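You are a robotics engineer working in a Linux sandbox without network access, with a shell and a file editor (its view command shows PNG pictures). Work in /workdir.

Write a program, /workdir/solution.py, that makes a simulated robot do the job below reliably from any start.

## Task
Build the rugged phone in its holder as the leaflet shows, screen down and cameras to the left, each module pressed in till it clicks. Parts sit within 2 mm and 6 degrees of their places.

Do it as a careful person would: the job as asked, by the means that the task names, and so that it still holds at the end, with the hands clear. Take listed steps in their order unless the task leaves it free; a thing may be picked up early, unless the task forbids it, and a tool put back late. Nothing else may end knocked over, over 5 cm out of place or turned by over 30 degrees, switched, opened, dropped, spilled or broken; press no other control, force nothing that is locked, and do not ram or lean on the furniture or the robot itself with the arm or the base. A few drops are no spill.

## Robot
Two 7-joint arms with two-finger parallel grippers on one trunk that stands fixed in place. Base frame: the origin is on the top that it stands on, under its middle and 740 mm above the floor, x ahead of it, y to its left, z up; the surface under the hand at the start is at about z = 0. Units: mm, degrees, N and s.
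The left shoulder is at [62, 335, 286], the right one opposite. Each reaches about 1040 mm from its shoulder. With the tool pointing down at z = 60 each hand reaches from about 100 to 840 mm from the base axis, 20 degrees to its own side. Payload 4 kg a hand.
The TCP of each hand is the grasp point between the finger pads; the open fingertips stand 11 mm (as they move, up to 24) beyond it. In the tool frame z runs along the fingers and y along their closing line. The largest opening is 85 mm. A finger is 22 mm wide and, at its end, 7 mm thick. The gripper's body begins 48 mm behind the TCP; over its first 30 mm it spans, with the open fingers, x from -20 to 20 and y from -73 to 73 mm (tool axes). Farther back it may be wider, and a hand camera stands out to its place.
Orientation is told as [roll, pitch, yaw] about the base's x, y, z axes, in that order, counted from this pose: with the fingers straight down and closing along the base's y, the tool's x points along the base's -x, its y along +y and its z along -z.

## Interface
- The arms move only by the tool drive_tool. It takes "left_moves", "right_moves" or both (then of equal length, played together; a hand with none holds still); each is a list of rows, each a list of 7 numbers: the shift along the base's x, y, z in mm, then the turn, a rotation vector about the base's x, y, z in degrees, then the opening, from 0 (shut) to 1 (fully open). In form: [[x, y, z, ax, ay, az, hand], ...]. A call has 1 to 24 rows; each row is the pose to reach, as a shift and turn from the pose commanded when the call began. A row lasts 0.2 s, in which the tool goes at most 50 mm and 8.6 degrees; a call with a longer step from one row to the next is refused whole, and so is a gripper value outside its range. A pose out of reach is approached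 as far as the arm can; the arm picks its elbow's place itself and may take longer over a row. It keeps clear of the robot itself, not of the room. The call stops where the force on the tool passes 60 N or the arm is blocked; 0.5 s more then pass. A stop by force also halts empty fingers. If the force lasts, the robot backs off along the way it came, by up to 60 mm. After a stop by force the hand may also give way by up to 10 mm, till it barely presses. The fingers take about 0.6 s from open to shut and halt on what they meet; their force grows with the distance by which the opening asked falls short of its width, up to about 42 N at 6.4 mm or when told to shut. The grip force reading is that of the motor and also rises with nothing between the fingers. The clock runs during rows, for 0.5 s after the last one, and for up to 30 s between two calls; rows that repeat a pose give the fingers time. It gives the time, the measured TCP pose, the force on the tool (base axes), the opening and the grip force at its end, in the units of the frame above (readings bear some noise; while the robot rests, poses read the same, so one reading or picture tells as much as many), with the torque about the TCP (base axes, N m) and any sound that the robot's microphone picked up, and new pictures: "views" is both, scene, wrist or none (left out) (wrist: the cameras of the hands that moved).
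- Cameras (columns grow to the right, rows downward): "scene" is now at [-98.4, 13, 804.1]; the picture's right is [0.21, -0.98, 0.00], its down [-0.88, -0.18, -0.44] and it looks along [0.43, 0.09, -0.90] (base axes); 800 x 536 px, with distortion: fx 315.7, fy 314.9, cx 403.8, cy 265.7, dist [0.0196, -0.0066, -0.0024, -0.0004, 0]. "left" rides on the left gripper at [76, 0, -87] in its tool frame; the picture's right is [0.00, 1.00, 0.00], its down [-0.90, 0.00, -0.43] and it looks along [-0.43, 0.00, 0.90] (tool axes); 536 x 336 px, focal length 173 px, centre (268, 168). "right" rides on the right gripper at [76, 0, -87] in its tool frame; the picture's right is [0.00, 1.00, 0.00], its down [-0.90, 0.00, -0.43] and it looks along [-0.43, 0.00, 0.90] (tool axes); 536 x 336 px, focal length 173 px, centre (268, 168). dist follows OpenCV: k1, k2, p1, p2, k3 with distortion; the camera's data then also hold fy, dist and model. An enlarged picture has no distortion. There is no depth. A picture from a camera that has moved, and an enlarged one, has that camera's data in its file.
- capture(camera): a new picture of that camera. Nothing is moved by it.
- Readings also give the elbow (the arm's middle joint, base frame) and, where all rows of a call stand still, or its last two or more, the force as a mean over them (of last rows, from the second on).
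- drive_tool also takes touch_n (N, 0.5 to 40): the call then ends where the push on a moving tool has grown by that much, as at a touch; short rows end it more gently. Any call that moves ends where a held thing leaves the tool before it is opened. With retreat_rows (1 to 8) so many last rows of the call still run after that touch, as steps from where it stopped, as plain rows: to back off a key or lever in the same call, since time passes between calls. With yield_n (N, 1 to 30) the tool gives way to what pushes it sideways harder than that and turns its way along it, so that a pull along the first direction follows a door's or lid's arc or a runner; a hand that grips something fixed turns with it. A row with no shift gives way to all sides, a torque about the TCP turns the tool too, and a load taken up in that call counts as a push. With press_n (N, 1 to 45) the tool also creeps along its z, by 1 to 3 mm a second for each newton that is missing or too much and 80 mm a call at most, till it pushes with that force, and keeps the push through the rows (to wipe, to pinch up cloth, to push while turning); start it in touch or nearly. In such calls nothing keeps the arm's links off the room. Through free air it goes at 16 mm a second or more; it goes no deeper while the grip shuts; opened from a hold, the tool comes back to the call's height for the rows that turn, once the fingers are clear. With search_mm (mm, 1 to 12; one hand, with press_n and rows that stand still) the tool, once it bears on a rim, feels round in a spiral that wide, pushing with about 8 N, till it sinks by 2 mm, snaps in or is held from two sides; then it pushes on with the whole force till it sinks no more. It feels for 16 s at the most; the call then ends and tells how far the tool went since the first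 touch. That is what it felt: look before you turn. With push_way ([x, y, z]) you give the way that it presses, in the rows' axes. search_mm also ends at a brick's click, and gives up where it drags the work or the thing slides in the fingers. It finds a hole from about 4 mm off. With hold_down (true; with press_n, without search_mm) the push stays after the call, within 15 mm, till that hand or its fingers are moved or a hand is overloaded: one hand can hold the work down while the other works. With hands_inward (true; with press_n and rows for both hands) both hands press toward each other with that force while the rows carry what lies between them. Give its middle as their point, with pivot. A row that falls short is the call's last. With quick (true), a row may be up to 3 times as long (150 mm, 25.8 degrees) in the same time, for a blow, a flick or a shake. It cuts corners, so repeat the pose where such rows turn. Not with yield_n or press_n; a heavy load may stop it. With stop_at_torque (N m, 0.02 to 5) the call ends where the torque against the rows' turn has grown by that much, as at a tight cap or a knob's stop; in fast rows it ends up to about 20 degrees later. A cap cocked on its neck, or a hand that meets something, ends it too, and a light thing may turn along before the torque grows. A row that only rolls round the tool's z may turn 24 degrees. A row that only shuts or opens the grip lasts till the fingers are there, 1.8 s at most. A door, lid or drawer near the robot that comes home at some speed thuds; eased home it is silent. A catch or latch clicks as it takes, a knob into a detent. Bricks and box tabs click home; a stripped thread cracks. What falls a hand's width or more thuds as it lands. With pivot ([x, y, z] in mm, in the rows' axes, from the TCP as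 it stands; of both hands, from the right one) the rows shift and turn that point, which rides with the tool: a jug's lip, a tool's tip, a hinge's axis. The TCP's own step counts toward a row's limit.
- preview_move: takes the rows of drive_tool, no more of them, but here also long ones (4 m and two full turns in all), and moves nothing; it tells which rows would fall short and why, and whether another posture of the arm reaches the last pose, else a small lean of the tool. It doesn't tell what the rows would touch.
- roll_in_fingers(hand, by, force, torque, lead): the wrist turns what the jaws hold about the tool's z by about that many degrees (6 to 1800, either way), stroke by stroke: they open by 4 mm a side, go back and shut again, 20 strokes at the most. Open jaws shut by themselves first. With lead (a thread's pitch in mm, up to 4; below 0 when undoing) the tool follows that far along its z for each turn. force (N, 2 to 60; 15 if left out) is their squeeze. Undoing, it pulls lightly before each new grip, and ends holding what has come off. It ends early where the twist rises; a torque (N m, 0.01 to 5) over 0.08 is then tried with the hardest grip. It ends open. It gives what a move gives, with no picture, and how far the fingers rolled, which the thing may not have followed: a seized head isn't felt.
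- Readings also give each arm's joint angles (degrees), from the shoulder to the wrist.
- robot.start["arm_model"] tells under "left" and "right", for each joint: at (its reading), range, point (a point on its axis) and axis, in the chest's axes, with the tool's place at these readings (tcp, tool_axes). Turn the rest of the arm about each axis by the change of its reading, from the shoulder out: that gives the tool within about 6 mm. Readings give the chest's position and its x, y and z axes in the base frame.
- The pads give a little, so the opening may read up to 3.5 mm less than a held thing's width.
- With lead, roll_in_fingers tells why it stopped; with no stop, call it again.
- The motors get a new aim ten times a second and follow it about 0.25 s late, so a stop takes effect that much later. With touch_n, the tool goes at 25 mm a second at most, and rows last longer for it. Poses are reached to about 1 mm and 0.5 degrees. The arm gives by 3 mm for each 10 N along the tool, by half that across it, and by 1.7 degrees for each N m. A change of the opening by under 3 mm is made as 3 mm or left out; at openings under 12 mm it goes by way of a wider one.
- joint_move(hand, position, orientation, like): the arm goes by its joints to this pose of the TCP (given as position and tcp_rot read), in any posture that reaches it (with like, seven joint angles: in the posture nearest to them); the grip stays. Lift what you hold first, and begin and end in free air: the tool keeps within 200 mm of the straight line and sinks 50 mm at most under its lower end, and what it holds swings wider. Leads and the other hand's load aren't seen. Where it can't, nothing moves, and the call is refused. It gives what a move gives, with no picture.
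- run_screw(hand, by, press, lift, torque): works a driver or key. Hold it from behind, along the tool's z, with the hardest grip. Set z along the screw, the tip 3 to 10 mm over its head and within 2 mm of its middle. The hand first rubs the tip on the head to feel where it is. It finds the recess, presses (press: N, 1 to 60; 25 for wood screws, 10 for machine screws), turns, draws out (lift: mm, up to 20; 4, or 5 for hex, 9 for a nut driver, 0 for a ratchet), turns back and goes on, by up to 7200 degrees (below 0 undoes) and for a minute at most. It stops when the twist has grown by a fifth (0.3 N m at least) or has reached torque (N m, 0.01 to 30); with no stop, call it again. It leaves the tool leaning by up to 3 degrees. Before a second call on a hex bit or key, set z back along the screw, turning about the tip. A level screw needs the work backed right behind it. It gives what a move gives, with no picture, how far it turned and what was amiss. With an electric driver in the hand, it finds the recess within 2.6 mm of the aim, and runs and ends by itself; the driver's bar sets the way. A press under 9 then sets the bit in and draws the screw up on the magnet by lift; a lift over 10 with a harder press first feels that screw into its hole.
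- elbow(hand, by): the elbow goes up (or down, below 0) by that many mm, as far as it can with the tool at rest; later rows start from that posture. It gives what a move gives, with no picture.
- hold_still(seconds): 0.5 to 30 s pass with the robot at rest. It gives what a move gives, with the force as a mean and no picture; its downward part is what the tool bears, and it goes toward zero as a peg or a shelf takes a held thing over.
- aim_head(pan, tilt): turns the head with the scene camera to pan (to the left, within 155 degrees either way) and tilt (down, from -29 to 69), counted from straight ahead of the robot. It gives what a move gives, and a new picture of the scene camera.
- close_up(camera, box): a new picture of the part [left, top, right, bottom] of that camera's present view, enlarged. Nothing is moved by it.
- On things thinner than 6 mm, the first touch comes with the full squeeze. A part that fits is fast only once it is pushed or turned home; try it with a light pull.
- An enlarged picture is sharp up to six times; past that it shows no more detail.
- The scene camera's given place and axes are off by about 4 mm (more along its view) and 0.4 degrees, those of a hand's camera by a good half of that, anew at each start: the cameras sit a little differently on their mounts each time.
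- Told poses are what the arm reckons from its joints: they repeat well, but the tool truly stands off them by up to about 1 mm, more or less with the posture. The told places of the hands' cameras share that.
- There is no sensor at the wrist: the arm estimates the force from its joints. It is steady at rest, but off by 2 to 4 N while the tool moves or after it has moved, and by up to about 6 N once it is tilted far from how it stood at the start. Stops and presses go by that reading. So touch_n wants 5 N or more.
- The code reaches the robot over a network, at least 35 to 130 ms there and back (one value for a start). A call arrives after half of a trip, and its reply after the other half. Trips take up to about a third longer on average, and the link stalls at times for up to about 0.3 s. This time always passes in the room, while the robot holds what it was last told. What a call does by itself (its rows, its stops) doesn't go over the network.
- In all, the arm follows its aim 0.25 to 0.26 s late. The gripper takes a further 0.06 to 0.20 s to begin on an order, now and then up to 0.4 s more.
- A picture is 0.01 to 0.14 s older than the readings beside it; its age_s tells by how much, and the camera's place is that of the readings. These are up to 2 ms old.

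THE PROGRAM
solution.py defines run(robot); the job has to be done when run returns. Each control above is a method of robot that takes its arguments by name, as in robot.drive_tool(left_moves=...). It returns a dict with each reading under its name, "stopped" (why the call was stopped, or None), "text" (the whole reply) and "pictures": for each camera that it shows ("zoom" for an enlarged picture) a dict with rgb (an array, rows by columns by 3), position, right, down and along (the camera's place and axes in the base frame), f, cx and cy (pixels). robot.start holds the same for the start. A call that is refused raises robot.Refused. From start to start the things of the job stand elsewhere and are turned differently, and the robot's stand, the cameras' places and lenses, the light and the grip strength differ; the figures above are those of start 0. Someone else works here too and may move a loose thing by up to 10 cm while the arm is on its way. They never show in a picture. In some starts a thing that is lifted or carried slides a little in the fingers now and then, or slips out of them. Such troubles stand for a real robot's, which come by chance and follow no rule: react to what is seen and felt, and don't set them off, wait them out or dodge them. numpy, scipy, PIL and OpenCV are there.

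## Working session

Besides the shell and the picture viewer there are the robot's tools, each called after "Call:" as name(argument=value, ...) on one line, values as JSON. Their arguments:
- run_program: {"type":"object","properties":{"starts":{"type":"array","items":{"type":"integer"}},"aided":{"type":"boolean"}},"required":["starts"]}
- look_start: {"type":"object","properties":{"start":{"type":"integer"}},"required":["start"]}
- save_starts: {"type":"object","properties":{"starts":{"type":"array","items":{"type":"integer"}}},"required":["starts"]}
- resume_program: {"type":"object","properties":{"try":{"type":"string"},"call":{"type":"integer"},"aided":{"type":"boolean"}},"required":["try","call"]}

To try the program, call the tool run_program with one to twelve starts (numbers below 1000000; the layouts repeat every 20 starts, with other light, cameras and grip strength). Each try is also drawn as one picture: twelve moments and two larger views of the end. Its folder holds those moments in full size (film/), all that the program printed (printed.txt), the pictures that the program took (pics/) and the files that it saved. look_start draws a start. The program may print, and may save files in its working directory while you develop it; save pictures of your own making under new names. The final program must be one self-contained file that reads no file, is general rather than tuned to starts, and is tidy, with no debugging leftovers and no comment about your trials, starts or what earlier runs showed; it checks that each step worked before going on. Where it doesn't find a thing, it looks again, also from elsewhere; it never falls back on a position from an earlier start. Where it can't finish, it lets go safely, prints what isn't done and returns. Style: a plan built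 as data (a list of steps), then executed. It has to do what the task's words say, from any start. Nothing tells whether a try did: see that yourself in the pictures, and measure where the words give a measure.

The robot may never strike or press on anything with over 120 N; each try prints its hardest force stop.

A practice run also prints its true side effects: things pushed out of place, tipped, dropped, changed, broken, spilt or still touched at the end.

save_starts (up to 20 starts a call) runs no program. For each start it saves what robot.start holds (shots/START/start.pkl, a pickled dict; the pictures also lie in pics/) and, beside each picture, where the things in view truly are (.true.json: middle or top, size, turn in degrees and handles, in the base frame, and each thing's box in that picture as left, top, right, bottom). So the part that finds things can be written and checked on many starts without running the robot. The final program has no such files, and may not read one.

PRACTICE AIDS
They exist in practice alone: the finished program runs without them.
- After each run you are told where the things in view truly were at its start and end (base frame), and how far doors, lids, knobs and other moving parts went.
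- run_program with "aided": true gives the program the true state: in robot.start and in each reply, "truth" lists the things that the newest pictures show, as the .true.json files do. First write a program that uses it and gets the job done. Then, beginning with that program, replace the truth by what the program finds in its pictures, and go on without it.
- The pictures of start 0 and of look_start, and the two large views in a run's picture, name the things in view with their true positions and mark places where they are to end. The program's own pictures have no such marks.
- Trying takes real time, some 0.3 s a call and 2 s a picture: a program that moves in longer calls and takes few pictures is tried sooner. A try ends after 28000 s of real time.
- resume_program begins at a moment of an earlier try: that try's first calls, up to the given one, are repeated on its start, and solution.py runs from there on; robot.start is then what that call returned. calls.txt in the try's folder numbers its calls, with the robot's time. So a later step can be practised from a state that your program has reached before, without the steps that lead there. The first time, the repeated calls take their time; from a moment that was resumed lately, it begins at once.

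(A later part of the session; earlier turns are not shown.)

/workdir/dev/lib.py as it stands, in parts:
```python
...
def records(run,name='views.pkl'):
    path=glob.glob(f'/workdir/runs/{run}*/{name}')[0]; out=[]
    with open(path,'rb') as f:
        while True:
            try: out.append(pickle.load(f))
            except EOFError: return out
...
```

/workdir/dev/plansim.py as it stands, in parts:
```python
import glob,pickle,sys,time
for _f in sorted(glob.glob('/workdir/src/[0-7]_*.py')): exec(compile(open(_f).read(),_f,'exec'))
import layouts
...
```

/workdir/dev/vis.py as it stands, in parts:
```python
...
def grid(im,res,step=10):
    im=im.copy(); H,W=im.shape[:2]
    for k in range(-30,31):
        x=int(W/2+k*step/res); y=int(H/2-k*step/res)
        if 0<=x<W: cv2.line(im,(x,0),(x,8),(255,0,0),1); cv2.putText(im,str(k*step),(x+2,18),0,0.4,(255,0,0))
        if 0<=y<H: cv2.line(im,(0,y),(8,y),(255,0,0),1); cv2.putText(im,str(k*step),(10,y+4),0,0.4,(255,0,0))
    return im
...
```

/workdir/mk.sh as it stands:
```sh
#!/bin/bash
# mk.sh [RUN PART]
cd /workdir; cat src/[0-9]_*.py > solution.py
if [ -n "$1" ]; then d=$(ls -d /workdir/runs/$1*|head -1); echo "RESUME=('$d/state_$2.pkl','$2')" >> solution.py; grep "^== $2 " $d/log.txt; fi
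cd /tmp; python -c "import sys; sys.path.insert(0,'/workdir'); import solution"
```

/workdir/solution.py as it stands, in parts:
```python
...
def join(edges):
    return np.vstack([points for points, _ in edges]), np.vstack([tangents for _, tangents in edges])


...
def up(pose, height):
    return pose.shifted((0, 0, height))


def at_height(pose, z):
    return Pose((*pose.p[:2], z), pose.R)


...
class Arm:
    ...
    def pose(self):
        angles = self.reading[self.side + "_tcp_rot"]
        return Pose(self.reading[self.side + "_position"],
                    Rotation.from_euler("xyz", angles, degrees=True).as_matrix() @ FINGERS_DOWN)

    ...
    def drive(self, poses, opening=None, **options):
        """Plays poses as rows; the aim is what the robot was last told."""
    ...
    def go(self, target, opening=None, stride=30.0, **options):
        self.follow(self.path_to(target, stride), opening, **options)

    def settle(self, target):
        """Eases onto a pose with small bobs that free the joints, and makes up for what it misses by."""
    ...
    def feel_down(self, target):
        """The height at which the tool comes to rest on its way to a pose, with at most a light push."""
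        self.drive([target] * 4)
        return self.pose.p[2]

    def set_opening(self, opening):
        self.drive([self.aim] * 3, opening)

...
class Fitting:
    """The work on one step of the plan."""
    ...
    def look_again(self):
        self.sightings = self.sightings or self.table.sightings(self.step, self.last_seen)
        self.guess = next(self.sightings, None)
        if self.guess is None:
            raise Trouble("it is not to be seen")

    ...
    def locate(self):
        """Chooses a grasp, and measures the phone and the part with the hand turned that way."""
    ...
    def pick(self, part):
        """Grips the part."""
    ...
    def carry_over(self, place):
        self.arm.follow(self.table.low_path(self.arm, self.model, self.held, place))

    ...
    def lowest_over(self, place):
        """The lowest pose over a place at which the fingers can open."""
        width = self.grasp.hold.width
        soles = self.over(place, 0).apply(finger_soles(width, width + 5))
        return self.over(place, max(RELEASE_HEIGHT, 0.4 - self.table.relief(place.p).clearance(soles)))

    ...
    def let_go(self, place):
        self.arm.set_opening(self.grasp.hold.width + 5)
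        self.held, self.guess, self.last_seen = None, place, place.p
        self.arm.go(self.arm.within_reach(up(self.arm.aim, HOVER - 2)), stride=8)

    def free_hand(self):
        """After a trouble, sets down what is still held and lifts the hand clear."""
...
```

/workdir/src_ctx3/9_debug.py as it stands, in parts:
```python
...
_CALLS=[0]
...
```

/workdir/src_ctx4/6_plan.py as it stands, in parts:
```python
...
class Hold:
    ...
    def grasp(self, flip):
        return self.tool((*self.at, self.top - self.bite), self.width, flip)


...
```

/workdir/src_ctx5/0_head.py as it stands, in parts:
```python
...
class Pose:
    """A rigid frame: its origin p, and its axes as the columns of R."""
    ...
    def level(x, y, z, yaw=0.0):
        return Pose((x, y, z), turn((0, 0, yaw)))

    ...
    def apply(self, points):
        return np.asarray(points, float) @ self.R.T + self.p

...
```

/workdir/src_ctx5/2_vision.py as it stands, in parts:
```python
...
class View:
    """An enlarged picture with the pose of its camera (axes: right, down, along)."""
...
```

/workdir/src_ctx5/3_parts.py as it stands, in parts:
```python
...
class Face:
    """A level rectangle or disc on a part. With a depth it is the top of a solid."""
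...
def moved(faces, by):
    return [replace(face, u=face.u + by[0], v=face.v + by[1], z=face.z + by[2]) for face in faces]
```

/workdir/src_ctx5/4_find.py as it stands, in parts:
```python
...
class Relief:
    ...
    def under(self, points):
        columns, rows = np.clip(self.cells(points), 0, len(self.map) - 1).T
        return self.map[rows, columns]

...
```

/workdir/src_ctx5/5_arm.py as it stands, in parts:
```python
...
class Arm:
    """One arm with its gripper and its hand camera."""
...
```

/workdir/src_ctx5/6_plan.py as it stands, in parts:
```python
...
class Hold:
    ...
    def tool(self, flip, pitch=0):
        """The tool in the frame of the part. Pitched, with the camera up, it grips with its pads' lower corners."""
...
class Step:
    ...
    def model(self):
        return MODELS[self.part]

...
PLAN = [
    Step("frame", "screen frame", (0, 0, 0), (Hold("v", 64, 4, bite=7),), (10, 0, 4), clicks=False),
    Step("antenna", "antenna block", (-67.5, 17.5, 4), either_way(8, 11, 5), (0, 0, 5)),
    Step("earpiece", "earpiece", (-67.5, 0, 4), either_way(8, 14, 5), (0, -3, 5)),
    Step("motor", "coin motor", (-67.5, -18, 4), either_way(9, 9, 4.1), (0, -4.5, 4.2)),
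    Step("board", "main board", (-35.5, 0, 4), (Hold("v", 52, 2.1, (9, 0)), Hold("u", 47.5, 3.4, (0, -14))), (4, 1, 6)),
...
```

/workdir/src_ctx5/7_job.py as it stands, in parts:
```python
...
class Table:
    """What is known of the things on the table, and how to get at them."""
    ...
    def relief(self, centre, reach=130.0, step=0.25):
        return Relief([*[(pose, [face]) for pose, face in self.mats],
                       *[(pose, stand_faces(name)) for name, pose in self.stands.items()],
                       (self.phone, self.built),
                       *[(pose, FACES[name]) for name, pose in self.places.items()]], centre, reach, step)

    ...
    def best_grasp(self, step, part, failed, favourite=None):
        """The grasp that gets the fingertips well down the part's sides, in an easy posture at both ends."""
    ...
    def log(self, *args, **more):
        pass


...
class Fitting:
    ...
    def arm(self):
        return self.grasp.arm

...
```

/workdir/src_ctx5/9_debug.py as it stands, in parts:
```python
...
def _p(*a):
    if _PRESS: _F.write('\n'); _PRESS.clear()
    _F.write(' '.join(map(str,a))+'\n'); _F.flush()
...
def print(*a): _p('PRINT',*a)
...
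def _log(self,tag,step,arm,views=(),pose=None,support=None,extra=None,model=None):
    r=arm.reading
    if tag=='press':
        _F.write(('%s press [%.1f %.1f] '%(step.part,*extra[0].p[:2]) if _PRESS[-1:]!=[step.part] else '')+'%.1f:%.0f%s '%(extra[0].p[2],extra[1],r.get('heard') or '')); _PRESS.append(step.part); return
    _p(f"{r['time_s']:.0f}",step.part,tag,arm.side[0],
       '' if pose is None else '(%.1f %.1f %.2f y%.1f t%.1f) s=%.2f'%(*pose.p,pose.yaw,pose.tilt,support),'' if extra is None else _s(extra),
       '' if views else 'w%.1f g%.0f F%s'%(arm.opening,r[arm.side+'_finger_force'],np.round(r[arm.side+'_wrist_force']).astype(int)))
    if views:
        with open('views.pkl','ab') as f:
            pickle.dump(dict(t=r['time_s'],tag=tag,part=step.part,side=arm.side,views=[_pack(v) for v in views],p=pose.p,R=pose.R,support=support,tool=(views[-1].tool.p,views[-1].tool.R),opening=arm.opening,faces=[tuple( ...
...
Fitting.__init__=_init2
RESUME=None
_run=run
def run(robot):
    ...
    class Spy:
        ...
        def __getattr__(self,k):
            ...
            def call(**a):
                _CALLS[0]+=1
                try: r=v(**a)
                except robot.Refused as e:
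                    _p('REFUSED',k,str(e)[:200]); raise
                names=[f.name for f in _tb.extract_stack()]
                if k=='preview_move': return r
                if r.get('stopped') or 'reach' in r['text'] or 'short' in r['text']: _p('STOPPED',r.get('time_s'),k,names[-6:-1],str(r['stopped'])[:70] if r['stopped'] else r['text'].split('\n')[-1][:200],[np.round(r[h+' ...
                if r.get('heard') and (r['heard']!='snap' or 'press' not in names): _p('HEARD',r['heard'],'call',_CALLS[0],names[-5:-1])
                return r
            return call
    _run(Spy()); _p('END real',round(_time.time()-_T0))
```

View /workdir/pics/a.png

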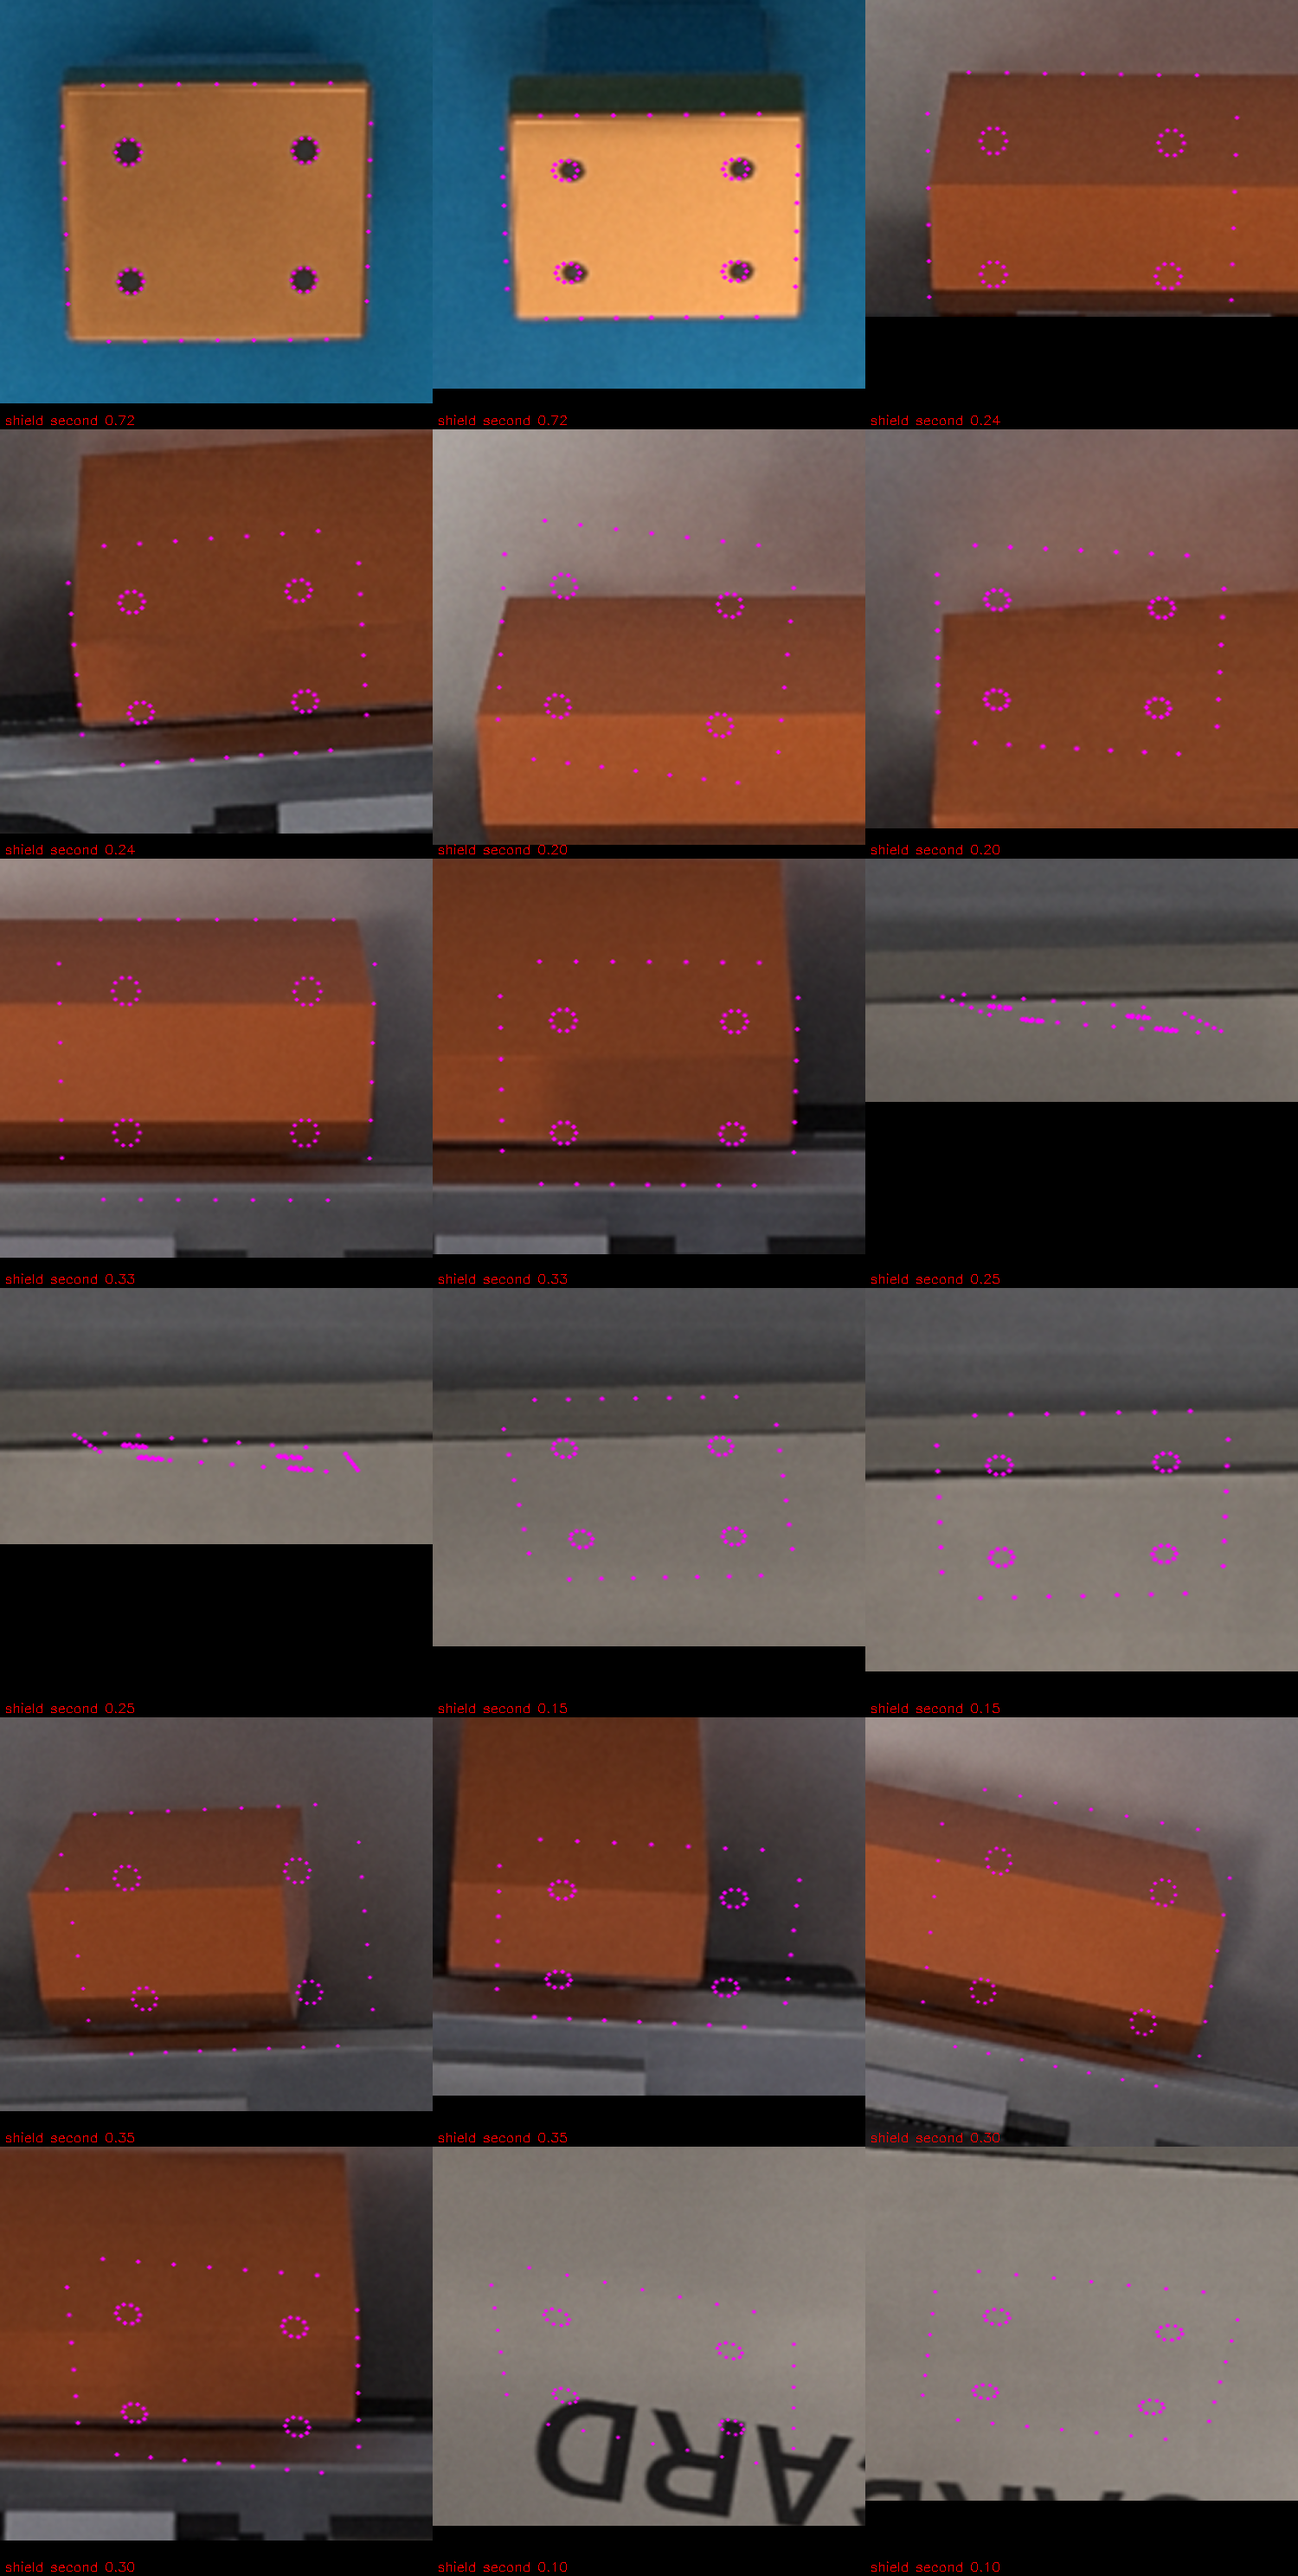

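```bash
cd /workdir/dev && cat > full.py <<'EOF'
import glob,pickle,sys,time
for _f in sorted(glob.glob('/workdir/src/[0-7]_*.py')): exec(compile(open(_f).read(),_f,'exec'))
from vis import save,mont
np.set_printoptions(precision=2, suppress=True, linewidth=170)
def unpack2(d): return View(dict(d,rgb=cv2.imdecode(d['png'],1)),Pose(d['p'],d['R']),None,[(Pose(p,R),h) for p,R,h in d['blinds']])
def records(run,name='views.pkl'):
    path=glob.glob(f'/workdir/runs/{run}*/{name}')[0]; out=[]
    with open(path,'rb') as f:
        while True:
            try: out.append(pickle.load(f))
            except EOFError: return out
def load(run,part):
    state=pickle.load(open(glob.glob(f'/workdir/runs/{run}*/state_{part}.pkl')[0],'rb'))
    class R: start=state['start']
    t=Table([Arm(R,h) for h in('left','right')])
    t.phone=Pose(*state['phone']); t.places={n:Pose(*x) for n,x in state['places'].items()}; t.stands={n:Pose(*x) for n,x in state['stands'].items()}
    t.mats=[(Pose(*p),Face(*f)) for p,f in state['mats']]
    k=[s.part for s in PLAN].index(part)
    for s in PLAN[:k]: t.built+=moved(s.model.faces,s.seat)
    t.places.pop(part,None)
    return t,PLAN[k]
EOF
cat > s6.py <<'EOF'
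from full import *
for run,n,p in(('023_start25','coil',(344,-286.5,5,-80.4)),('023_start34','shield',(315.3,354.3,13,-122.4))):
    t,st=load(run,n); part=Pose.level(*p)
    g=t.best_grasp(st,part,[]); print(g.arm.side,g.hold,g.pitch,g.tool.p,g.opening,(part@g.tool).p)
    print([(p.p.round(),round(p.yaw),f.half) for p,f in t.mats], t.relief(part.p).under(part.apply(grid(np.arange(-30,31,15),2))))
EOF
python s6.py
```

```text
right Hold(closing='u', width=26, top=2.5, at=(0, -2), bite=3.9) 0 [ 0.    1.   23.81] 36 [ 344.99 -286.33   28.81]
[(array([ 293., -313.,    0.]), 12, array([101.72, 109.07])), (array([417., 246.,   0.]), 14, array([ 91.36, 103.73]))] [13.  5.  5.  5.  5. 13.  5.  5.  5.  5.  5.  5.  5.  5.  5.  5.  5.  5.  5.  5.  5.  5.  5.  5.  5.]
left Hold(closing='u', width=14, top=4.1, at=(0, 3.5), bite=3.9) -4 [ 0.    5.19 24.8 ] 24 [319.69 351.52  37.8 ]
[(array([256., -98.,   0.]), 64, array([108.06, 101.43])), (array([276., 408.,   0.]), 60, array([103.43,  91.23]))] [ 5.  5.  5.  5.  5.  5.  5.  5.  5.  5.  5.  5. 13.  5.  5.  5.  5.  5.  5.  5.  0.  0.  5.  5.  5.]
```

```bash
cd /workdir && python - <<'EOF'
s=open('src/9_debug.py').read()
s=s.replace("RESUME=None\n","RESUME=None; VERBOSE=(); ONLY=None\n")
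s=s.replace("                if k=='preview_move': return r\n","""                if k=='preview_move': return r
                if k=='drive_tool' and set(VERBOSE)&set(names):
                    h='left' if 'left_moves' in a else 'right'; _p('   V',_CALLS[0],names[-4:-2],np.round(a[h+'_moves'][-1],2)[[0,1,2,6]],np.array(r[h+'_position']),'w',r[h+'_opening'],'g',r[h+'_finger_force'],'F',r[h+'_wrist_force'])
""")
s=s.replace("    _run(Spy());","    if ONLY: del PLAN[[s.part for s in PLAN].index(ONLY)+1:]\n    _run(Spy());")
open('src/9_debug.py','w').write(s)
EOF
./mk.sh 023_start34 shield; echo "VERBOSE=('pick',); ONLY='shield'; ATTEMPTS=1" >> solution.py; ls -d runs/023_start34
```

```text
== shield call 410 real 869
runs/023_start34
```

Call:
resume_program(try="023_start34", call=410)

```text
start 34: the program ran to its end; ended at 634 s after 21 calls; force stops 0; side effects: none; picture: runs/024_start34/film.png
truly, at the start (base frame, mm): screen frame middle [218.0, 171.0, 16.0], turned -53.0 degrees; vibration coin motor middle [234.0, 462.0, 15.0], turned -125.0 degrees; earpiece middle [314.0, 475.0, 16.0], turned -128.0 degrees; antenna block middle [341.0, 399.0, 16.0], turned -127.0 degrees; main board middle [302.0, -51.0, 16.0], turned -115.0 degrees; charge board middle [368.0, 444.0, 16.0], turned -116.0 degrees; loudspeaker middle [182.0, 372.0, 16.0], turned -119.0 degrees; copper shield middle [315.0, 354.0, 15.0], turned -122.0 degrees; card module middle [208.0, 417.0, 15.0], turned -115.0 degrees; large camera middle [288.0, 431.0, 17.0], turned -122.0 degrees; medium camera middle [261.0, 507.0, 16.0], turned -128.0 degrees; small camera middle [289.0, 309.0, 16.0], turned -120.0 degrees; phone cell middle [226.0, -14.0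, 17.0], turned -117.0 degrees; charging coil middle [189.0, -81.0, 14.0], turned -114.0 degrees; red power link middle [258.0, 380.0, 17.0], turned -121.0 degrees; orange bridge ribbon middle [249.0, -141.0, 17.0], turned -118.0 degrees
truly, at the end (base frame, mm): screen frame middle [373.0, 180.0, 23.0], turned -90.0 degrees; vibration coin motor middle [355.0, 247.0, 26.0], turned -125.0 degrees; earpiece middle [373.0, 247.0, 27.0], turned -90.0 degrees; antenna block middle [391.0, 247.0, 27.0], turned -90.0 degrees; main board middle [373.0, 215.0, 27.0], turned -91.0 degrees; charge board middle [386.0, 121.0, 27.0], turned -91.0 degrees; loudspeaker middle [360.0, 121.0, 27.0], turned -91.0 degrees; copper shield middle [315.0, 353.0, 15.0], turned -125.0 degrees; card module middle [356.0, 211.0, 28.0], turned -90.0 degrees; large camera middle [288.0, 430.0, 17.0], turned -122.0 degrees; medium camera middle [261.0, 507.0, 16.0], turned -128.0 degrees; small camera middle [289.0, 309.0, 16.0], turned -120.0 degrees; phone cell middle [226.0, -14.0, 17.0], turned -117.0 degrees; charging coil middle [189.0, -81.0, 14.0], turned -114.0 degrees; red power link middle [258.0, 380.0, 17.0], turned -121.0 degrees; orange bridge ribbon middle [249.0, -141.0, 17.0], turned -118.0 degrees
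```

```bash
cd /workdir && cat runs/024_start34/log.txt | cut -c1-200
```

```text
== shield call 410 real 461
609 shield phone l (373.8 179.5 20.53 y-90.0 t0.3) s=0.79  
616 shield first l (315.2 354.6 13.00 y-122.9 t0.0) s=0.95  
618 shield second l (315.4 354.6 13.14 y-122.3 t0.5) s=0.95  
   V 423 ['go', 'follow'] [0.07 0.06 0.   0.28] [319.6 351.4  55.8] w 23.9 g 0.0 F [-1.9, 0.6, -2.1]
   V 424 ['go', 'follow'] [ 0.    0.   -8.9   0.28] [319.9 351.9  46.9] w 23.9 g 0.0 F [0.3, -1.3, -0.3]
   V 425 ['go', 'follow'] [ 0.    0.   -9.1   0.28] [319.5 351.8  37.7] w 23.9 g 0.0 F [-0.9, -0.7, 0.5]
   V 426 ['pick', 'settle'] [0.   0.   0.   0.28] [319.9 351.8  38.2] w 23.9 g 0.0 F [0.9, -1.7, -1.2]
   V 427 ['pick', 'set_opening'] [0.   0.   0.   0.12] [320.7 352.1  40.6] w 8.7 g 3.7 F [0.3, -0.4, 5.4]
624 shield gripped l  [-0.78 5.91 27.60 | t4.0] u -4 24 w8.7 g4 F[0 0 5]
PRINT copper shield: the fingers missed it
PRINT Stopped at the copper shield: it could not be fitted. Not fitted: copper shield
END real 483
```

```bash
cd /workdir && mkdir -p exp && cat > exp/grip1.py <<'EOF'
def _exp(self):
    arm=None
    for bite in (2.6,1.8,1.2):
      for name,seq in (('A',(-4,)),('B',(2,-1.5)),('C',(2,-4)),('D',(-1.5,)),('E',(4,1,-2))):
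        part=self.locate(); arm=self.arm; hold=replace(self.grasp.hold,bite=bite,at=(0,0))
        tool=part@hold.tool(self.grasp.flip,0)
        arm.go(up(tool,10),hold.width+10); arm.go(tool); arm.settle(tool); z=arm.pose.p[2]; o=[]
        for d in seq:
            arm.set_opening(hold.width+d); o.append('dz%.1f w%.1f g%.0f F%.0f'%(arm.pose.p[2]-z,arm.opening,arm.reading[arm.side+'_finger_force'],arm.push))
        _p('EXP',bite,name,'z%.1f'%(z-tool.p[2]),' | '.join(o))
        arm.set_opening(hold.width+8); arm.go(up(tool,16))
Fitting.carry_out=_exp
EOF
./mk.sh 023_start34 shield; echo "ONLY='shield'" >> solution.py; cat exp/grip1.py >> solution.py
```

```text
== shield call 410 real 869
```

Call:
resume_program(try="023_start34", call=410)

```text
start 34: the program ran to its end; ended at 751 s after 121 calls; force stops 1, the hardest at 105 N; side effects: none; picture: runs/025_start34/film.png
truly, at the start (base frame, mm): screen frame middle [218.0, 171.0, 16.0], turned -53.0 degrees; vibration coin motor middle [234.0, 462.0, 15.0], turned -125.0 degrees; earpiece middle [314.0, 475.0, 16.0], turned -128.0 degrees; antenna block middle [341.0, 399.0, 16.0], turned -127.0 degrees; main board middle [302.0, -51.0, 16.0], turned -115.0 degrees; charge board middle [368.0, 444.0, 16.0], turned -116.0 degrees; loudspeaker middle [182.0, 372.0, 16.0], turned -119.0 degrees; copper shield middle [315.0, 354.0, 15.0], turned -122.0 degrees; card module middle [208.0, 417.0, 15.0], turned -115.0 degrees; large camera middle [288.0, 431.0, 17.0], turned -122.0 degrees; medium camera middle [261.0, 507.0, 16.0], turned -128.0 degrees; small camera middle [289.0, 309.0, 16.0], turned -120.0 degrees; phone cell middle [226.0, -14.0, 17.0], turned -117.0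 degrees; charging coil middle [189.0, -81.0, 14.0], turned -114.0 degrees; red power link middle [258.0, 380.0, 17.0], turned -121.0 degrees; orange bridge ribbon middle [249.0, -141.0, 17.0], turned -118.0 degrees
truly, at the end (base frame, mm): screen frame middle [373.0, 180.0, 23.0], turned -90.0 degrees; vibration coin motor middle [355.0, 247.0, 26.0], turned -125.0 degrees; earpiece middle [373.0, 247.0, 27.0], turned -90.0 degrees; antenna block middle [391.0, 247.0, 27.0], turned -90.0 degrees; main board middle [373.0, 215.0, 27.0], turned -91.0 degrees; charge board middle [386.0, 121.0, 27.0], turned -91.0 degrees; loudspeaker middle [360.0, 121.0, 27.0], turned -91.0 degrees; copper shield middle [302.0, 335.0, 7.0], turned 28.0 degrees; card module middle [356.0, 211.0, 28.0], turned -90.0 degrees; large camera middle [288.0, 431.0, 17.0], turned -122.0 degrees; small camera middle [289.0, 309.0, 16.0], turned -120.0 degrees; phone cell middle [226.0, -14.0, 17.0], turned -117.0 degrees; charging coil middle [189.0, -81.0, 14.0], turned -114.0 degrees; red power link middle [258.0, 380.0, 17.0], turned -121.0 degrees; orange bridge ribbon middle [249.0, -141.0, 17.0], turned -118.0 degrees; green back cover middle [476.0, 227.0, 7.0], turned -95.0 degrees
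```

```bash
cd /workdir && grep -v " first \| second " $(ls -d runs/* | tail -1)/log.txt | cut -c1-200
```

```text
== shield call 410 real 2
609 shield phone l (373.8 179.5 20.53 y-90.0 t0.3) s=0.79  
EXP 2.6 A z0.4 dz1.6 w10.1 g0 F4
EXP 2.6 B z-0.2 dz0.0 w16.0 g0 F-1 | dz0.0 w14.1 g20 F-2
EXP 2.6 C z-0.2 dz0.0 w16.0 g0 F-1 | dz0.0 w14.1 g19 F-1
EXP 2.6 D z-0.2 dz0.0 w14.1 g21 F-2
EXP 2.6 E z-0.4 dz0.0 w18.1 g0 F-2 | dz-0.1 w15.2 g0 F-2 | dz-0.1 w14.1 g18 F-2
EXP 1.8 A z0.3 dz1.0 w10.1 g0 F2
EXP 1.8 B z0.8 dz0.0 w16.0 g0 F-2 | dz0.2 w12.3 g0 F1
EXP 1.8 C z-0.1 dz-0.1 w16.0 g0 F-0 | dz1.3 w10.1 g0 F2
STOPPED 745.0 drive_tool ['run', '<lambda>', '_exp', 'set_opening', 'drive'] stopped in row 1 (left hand): the force on the tool passed its limit a [array([315., 355.,  39.])]
PRINT Stopped at the copper shield: the left arm did not finish a move: stopped in row 1 (left hand): the force on the tool passed its limit at 105 N (the readings are from after the stop); the comman
END real 125
```

```bash
cd /workdir && cat > exp/grip2.py <<'EOF'
def _exp(self):
    part=self.locate(); arm=self.arm; self.pick(part)
    place=Pose.level(344,-286,5,part.yaw); self.carry_over(place); arm.go(self.lowest_over(place),stride=5); self.let_go(place)
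    for k in range(18):
      try:
        relax=(-1.2,-0.4,0.2)[k%3]
        if k==9: self.failed+= [self.grasp]*3
        part=self.locate(); arm=self.arm; hold=replace(self.grasp.hold,bite=2.5,at=(0,0))
        tool=part@hold.tool(self.grasp.flip,0)
        arm.go(up(tool,10),hold.width+8); arm.go(up(tool,2)); arm.settle(up(tool,1.5)); arm.set_opening(hold.width+2)
        f0=arm.push
        floor=arm.feel_down(up(tool,-2)); f1=arm.push
        arm.drive([at_height(arm.aim,floor+relax)]*2); z=arm.pose.p[2]; f2=arm.push
        arm.set_opening(hold.width-1.4)
        o='dz%.1f w%.1f g%.0f F%.0f'%(arm.pose.p[2]-z,arm.opening,arm.reading[arm.side+'_finger_force'],arm.push-f0)
        arm.go(up(tool,5)); o+=' lifted w%.1f g%.0f'%(arm.opening,arm.reading[arm.side+'_finger_force'])
        _p('EXP',arm.side[0],hold.closing,relax,'floor%.1f F%.0f z%.1f F%.0f'%(floor-tool.p[2],f1-f0,z-tool.p[2],f2-f0),o)
        arm.go(up(tool,1.2)); arm.set_opening(hold.width+8); arm.go(up(tool,16))
      except Trouble as e:
        _p('EXP trouble',relax,e); self.held=None; self.free_hand()
Fitting.carry_out=_exp
EOF
./mk.sh 023_start25 coil; echo "ONLY='coil'" >> solution.py; cat exp/grip2.py >> solution.py
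```

```text
== coil call 618 real 1178
```

Call:
resume_program(try="023_start25", call=618)

```text
start 25: the program ran to its end; ended at 922 s after 23 calls; force stops 0; side effects: none; picture: runs/026_start25/film.png
truly, at the start (base frame, mm): screen frame middle [228.0, -21.0, 16.0], turned -74.0 degrees; vibration coin motor middle [350.0, 256.0, 15.0], turned -80.0 degrees; earpiece middle [397.0, 321.0, 16.0], turned -83.0 degrees; antenna block middle [470.0, 286.0, 16.0], turned -83.0 degrees; main board middle [301.0, -248.0, 16.0], turned -77.0 degrees; charge board middle [457.0, 337.0, 16.0], turned -71.0 degrees; loudspeaker middle [375.0, 155.0, 16.0], turned -74.0 degrees; copper shield middle [483.0, 236.0, 15.0], turned -78.0 degrees; card module middle [362.0, 205.0, 15.0], turned -70.0 degrees; large camera middle [410.0, 271.0, 17.0], turned -77.0 degrees; medium camera middle [337.0, 306.0, 16.0], turned -83.0 degrees; small camera middle [495.0, 186.0, 16.0], turned -75.0 degrees; phone cell middle [219.0, -265.0, 17.0], turned -79.0 degrees; charging coil middle [231.0, -340.0, 14.0], turned -76.0 degrees; red power link middle [424.0, 215.0, 17.0], turned -76.0 degrees; orange bridge ribbon middle [315.0, -351.0, 17.0], turned -80.0 degrees
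truly, at the end (base frame, mm): screen frame middle [373.0, -20.0, 23.0], turned -90.0 degrees; vibration coin motor middle [355.0, 47.0, 26.0], turned -80.0 degrees; earpiece middle [373.0, 47.0, 27.0], turned -90.0 degrees; main board middle [373.0, 15.0, 27.0], turned -91.0 degrees; charge board middle [386.0, -79.0, 27.0], turned -90.0 degrees; loudspeaker middle [360.0, -79.0, 27.0], turned -90.0 degrees; copper shield middle [390.0, 11.0, 28.0], turned -90.0 degrees; card module middle [356.0, 11.0, 28.0], turned -90.0 degrees; large camera middle [357.0, 31.0, 29.0], turned -89.0 degrees; medium camera middle [374.0, 31.0, 29.0], turned -89.0 degrees; phone cell middle [373.0, -38.0, 28.0], turned -90.0 degrees; charging coil middle [344.0, -285.0, 6.0], turned -76.0 degrees; red power link middle [359.0, -10.0, 29.0], turned -89.0 degrees; orange bridge ribbon middle [385.0, -39.0, 29.0], turned -90.0 degrees; green back cover middle [478.0, 31.0, 7.0], turned -87.0 degrees; camera window middle [257.0, -398.0, 15.0], turned -74.0 degrees
```

```bash
cd /workdir && grep -v " first \| second " $(ls -d runs/* | tail -1)/log.txt | cut -c1-200
```

```text
== coil call 618 real 735
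894 coil phone l (373.3 -20.5 19.74 y-90.1 t0.6) s=0.77  
910 coil gripped l  [-0.23 -2.28 22.70 | t0.2] u 0 36 w26.0 g19 F[ 1  0 -1]
STOPPED 915.3 drive_tool ['<lambda>', '_exp', 'go', 'follow', 'drive'] stopped in row 4 (left hand): the held thing left the tool; the comman [array([ 341., -286.,   32.])]
PRINT Stopped at the charging coil: the left arm did not finish a move: stopped in row 4 (left hand): the held thing left the tool; the commanded pose is now the measured one. Not fitted: charging coi
END real 769
```

```bash
cd /workdir && python - <<'EOF'
s=open('exp/grip2.py').read()
s=s.replace("self.carry_over(place); arm.go(self.lowest_over(place),stride=5); self.let_go(place)","""
    try: self.carry_over(place); arm.go(self.lowest_over(place),stride=5); self.let_go(place)
    except Trouble: self.free_hand(); self.look_again()""")
open('exp/grip2.py','w').write(s)
EOF
./mk.sh 023_start25 coil; echo "ONLY='coil'" >> solution.py; cat exp/grip2.py >> solution.py; python -m py_compile solution.py
```

```text
== coil call 618 real 1178
```

Call:
resume_program(try="023_start25", call=618)

```text
start 25: the program ran to its end; ended at 1346 s after 361 calls; force stops 0; side effects: none; picture: runs/027_start25/film.png
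truly, at the start (base frame, mm): screen frame middle [228.0, -21.0, 16.0], turned -74.0 degrees; vibration coin motor middle [350.0, 256.0, 15.0], turned -80.0 degrees; earpiece middle [397.0, 321.0, 16.0], turned -83.0 degrees; antenna block middle [470.0, 286.0, 16.0], turned -83.0 degrees; main board middle [301.0, -248.0, 16.0], turned -77.0 degrees; charge board middle [457.0, 337.0, 16.0], turned -71.0 degrees; loudspeaker middle [375.0, 155.0, 16.0], turned -74.0 degrees; copper shield middle [483.0, 236.0, 15.0], turned -78.0 degrees; card module middle [362.0, 205.0, 15.0], turned -70.0 degrees; large camera middle [410.0, 271.0, 17.0], turned -77.0 degrees; medium camera middle [337.0, 306.0, 16.0], turned -83.0 degrees; small camera middle [495.0, 186.0, 16.0], turned -75.0 degrees; phone cell middle [219.0, -265.0, 17.0], turned -79.0 degrees; charging coil middle [231.0, -340.0, 14.0], turned -76.0 degrees; red power link middle [424.0, 215.0, 17.0], turned -76.0 degrees; orange bridge ribbon middle [315.0, -351.0, 17.0], turned -80.0 degrees
truly, at the end (base frame, mm): screen frame middle [373.0, -20.0, 23.0], turned -90.0 degrees; earpiece middle [373.0, 47.0, 27.0], turned -90.0 degrees; main board middle [373.0, 15.0, 27.0], turned -91.0 degrees; charge board middle [386.0, -79.0, 27.0], turned -90.0 degrees; loudspeaker middle [360.0, -79.0, 27.0], turned -90.0 degrees; copper shield middle [390.0, 11.0, 28.0], turned -90.0 degrees; card module middle [356.0, 11.0, 28.0], turned -90.0 degrees; large camera middle [357.0, 31.0, 29.0], turned -89.0 degrees; medium camera middle [374.0, 31.0, 29.0], turned -89.0 degrees; small camera middle [390.0, 30.0, 29.0], turned -92.0 degrees; phone cell middle [373.0, -38.0, 28.0], turned -90.0 degrees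; charging coil middle [342.0, -284.0, 6.0], turned -75.0 degrees; red power link middle [359.0, -10.0, 29.0], turned -89.0 degrees; orange bridge ribbon middle [385.0, -39.0, 29.0], turned -90.0 degrees; green back cover middle [478.0, 31.0, 7.0], turned -87.0 degrees; camera window middle [257.0, -398.0, 15.0], turned -74.0 degrees
```

```bash
cd /workdir && grep -v " first \| second " $(ls -d runs/* | tail -1)/log.txt | cut -c1-200
```

```text
== coil call 618 real 2
894 coil phone l (373.4 -20.6 20.00 y-90.1 t0.6) s=0.81  
916 coil gripped l  [-0.35 -2.25 22.60 | t0.1] u 0 36 w26.0 g18 F[0 1 0]
EXP l u -1.2 floor-0.4 F4 z-0.4 F3 dz0.3 w26.0 g18 F4 lifted w26.0 g17
EXP l u -0.4 floor-0.5 F3 z-0.4 F3 dz0.3 w26.0 g17 F3 lifted w26.0 g17
EXP l u 0.2 floor-0.3 F3 z-0.3 F1 dz0.3 w26.0 g17 F1 lifted w26.0 g17
EXP l u -1.2 floor-0.2 F3 z-0.2 F3 dz0.2 w26.0 g11 F4 lifted w26.0 g11
EXP l u -0.4 floor-0.3 F2 z-0.3 F0 dz0.1 w26.0 g5 F2 lifted w26.0 g17
EXP l u 0.2 floor-0.4 F4 z-0.4 F1 dz0.4 w26.0 g18 F1 lifted w26.0 g18
EXP l u -1.2 floor-0.4 F3 z-0.4 F3 dz0.2 w26.0 g17 F2 lifted w26.0 g17
EXP l u -0.4 floor-0.6 F3 z-0.6 F3 dz0.3 w26.0 g17 F3 lifted w26.0 g17
EXP l u 0.2 floor-0.5 F3 z-0.5 F0 dz0.1 w26.0 g6 F0 lifted w26.0 g17
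1132 coil phone r (373.4 -20.6 19.37 y-90.2 t0.6) s=0.75  
EXP r v -1.2 floor-0.7 F3 z-0.7 F3 dz0.1 w22.0 g9 F4 lifted w22.0 g18
EXP r v -0.4 floor-0.8 F4 z-0.8 F3 dz0.2 w22.0 g5 F3 lifted w22.0 g17
EXP r v 0.2 floor-1.0 F4 z-1.0 F1 dz0.2 w22.0 g17 F1 lifted w22.0 g17
EXP r v -1.2 floor-0.6 F4 z-0.6 F4 dz0.1 w22.0 g6 F3 lifted w22.0 g17
EXP r v -0.4 floor-0.6 F4 z-0.6 F1 dz0.2 w22.0 g17 F3 lifted w22.0 g17
EXP r v 0.2 floor-0.7 F3 z-0.7 F0 dz0.3 w22.0 g17 F0 lifted w22.0 g17
EXP r v -1.2 floor-0.8 F4 z-0.8 F4 dz0.1 w22.0 g5 F6 lifted w22.0 g18
EXP r v -0.4 floor-0.7 F5 z-0.7 F4 dz0.3 w22.0 g18 F3 lifted w22.0 g17
EXP r v 0.2 floor-0.7 F3 z-0.7 F1 dz0.2 w22.0 g17 F0 lifted w22.0 g17
END real 406
```

```bash
cd /workdir && python - <<'EOF'
import glob,re,collections,numpy as np
D=collections.defaultdict(list)
for f in glob.glob('runs/0[12]*/log.txt'):
    for l in open(f):
        m=re.match(r'\d+ (\w+) gripped \w .*\] ([uv]) (\S+) \S+ w(\S+) g(\d+)',l)
        if m and int(m[5])>8: D[m[1],m[2]].append((float(m[4]),int(m[5])))
for k,v in sorted(D.items()):
    v=np.array(v); print(k,len(v),'w %.1f..%.1f med %.1f'%(v[:,0].min(),v[:,0].max(),np.median(v[:,0])),'g %d..%d'%(v[:,1].min(),v[:,1].max()))
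EOF
```

```text
('antenna', 'u') 14 w 7.9..8.2 med 8.0 g 18..39
('antenna', 'v') 1 w 10.8..10.8 med 10.8 g 20..20
('board', 'v') 15 w 51.9..52.1 med 52.0 g 16..21
('card', 'u') 16 w 14.0..14.1 med 14.0 g 16..22
('cell', 'v') 14 w 48.0..48.1 med 48.0 g 16..20
('charge', 'u') 14 w 20.7..21.2 med 20.9 g 16..21
('charge', 'v') 1 w 22.0..22.0 med 22.0 g 19..19
('coil', 'u') 18 w 26.0..26.1 med 26.0 g 16..21
('coil', 'v') 1 w 22.0..22.0 med 22.0 g 19..19
('cover', 'v') 14 w 63.9..64.0 med 64.0 g 16..21
('earpiece', 'u') 14 w 7.9..8.2 med 8.0 g 19..39
('earpiece', 'v') 1 w 14.0..14.0 med 14.0 g 18..18
('frame', 'v') 16 w 63.9..64.1 med 64.0 g 16..20
('grip', 'v') 15 w 17.9..18.4 med 18.0 g 16..21
('large', 'u') 15 w 12.7..13.3 med 12.9 g 14..23
('link', 'v') 14 w 9.9..10.1 med 9.9 g 17..29
('medium', 'u') 14 w 10.8..11.3 med 10.8 g 20..25
('motor', 'u') 15 w 8.7..9.0 med 8.8 g 18..35
('reader', 'v') 14 w 11.5..12.1 med 12.0 g 17..22
('ribbon', 'v') 14 w 8.7..9.2 med 8.8 g 17..33
('shield', 'u') 13 w 14.0..14.1 med 14.0 g 18..26
('shield', 'v') 1 w 12.0..12.0 med 12.0 g 17..17
('small', 'u') 14 w 8.7..9.2 med 8.8 g 27..36
('speaker', 'u') 17 w 20.7..21.3 med 20.8 g 16..25
('window', 'u') 15 w 17.9..18.1 med 18.0 g 17..21
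```

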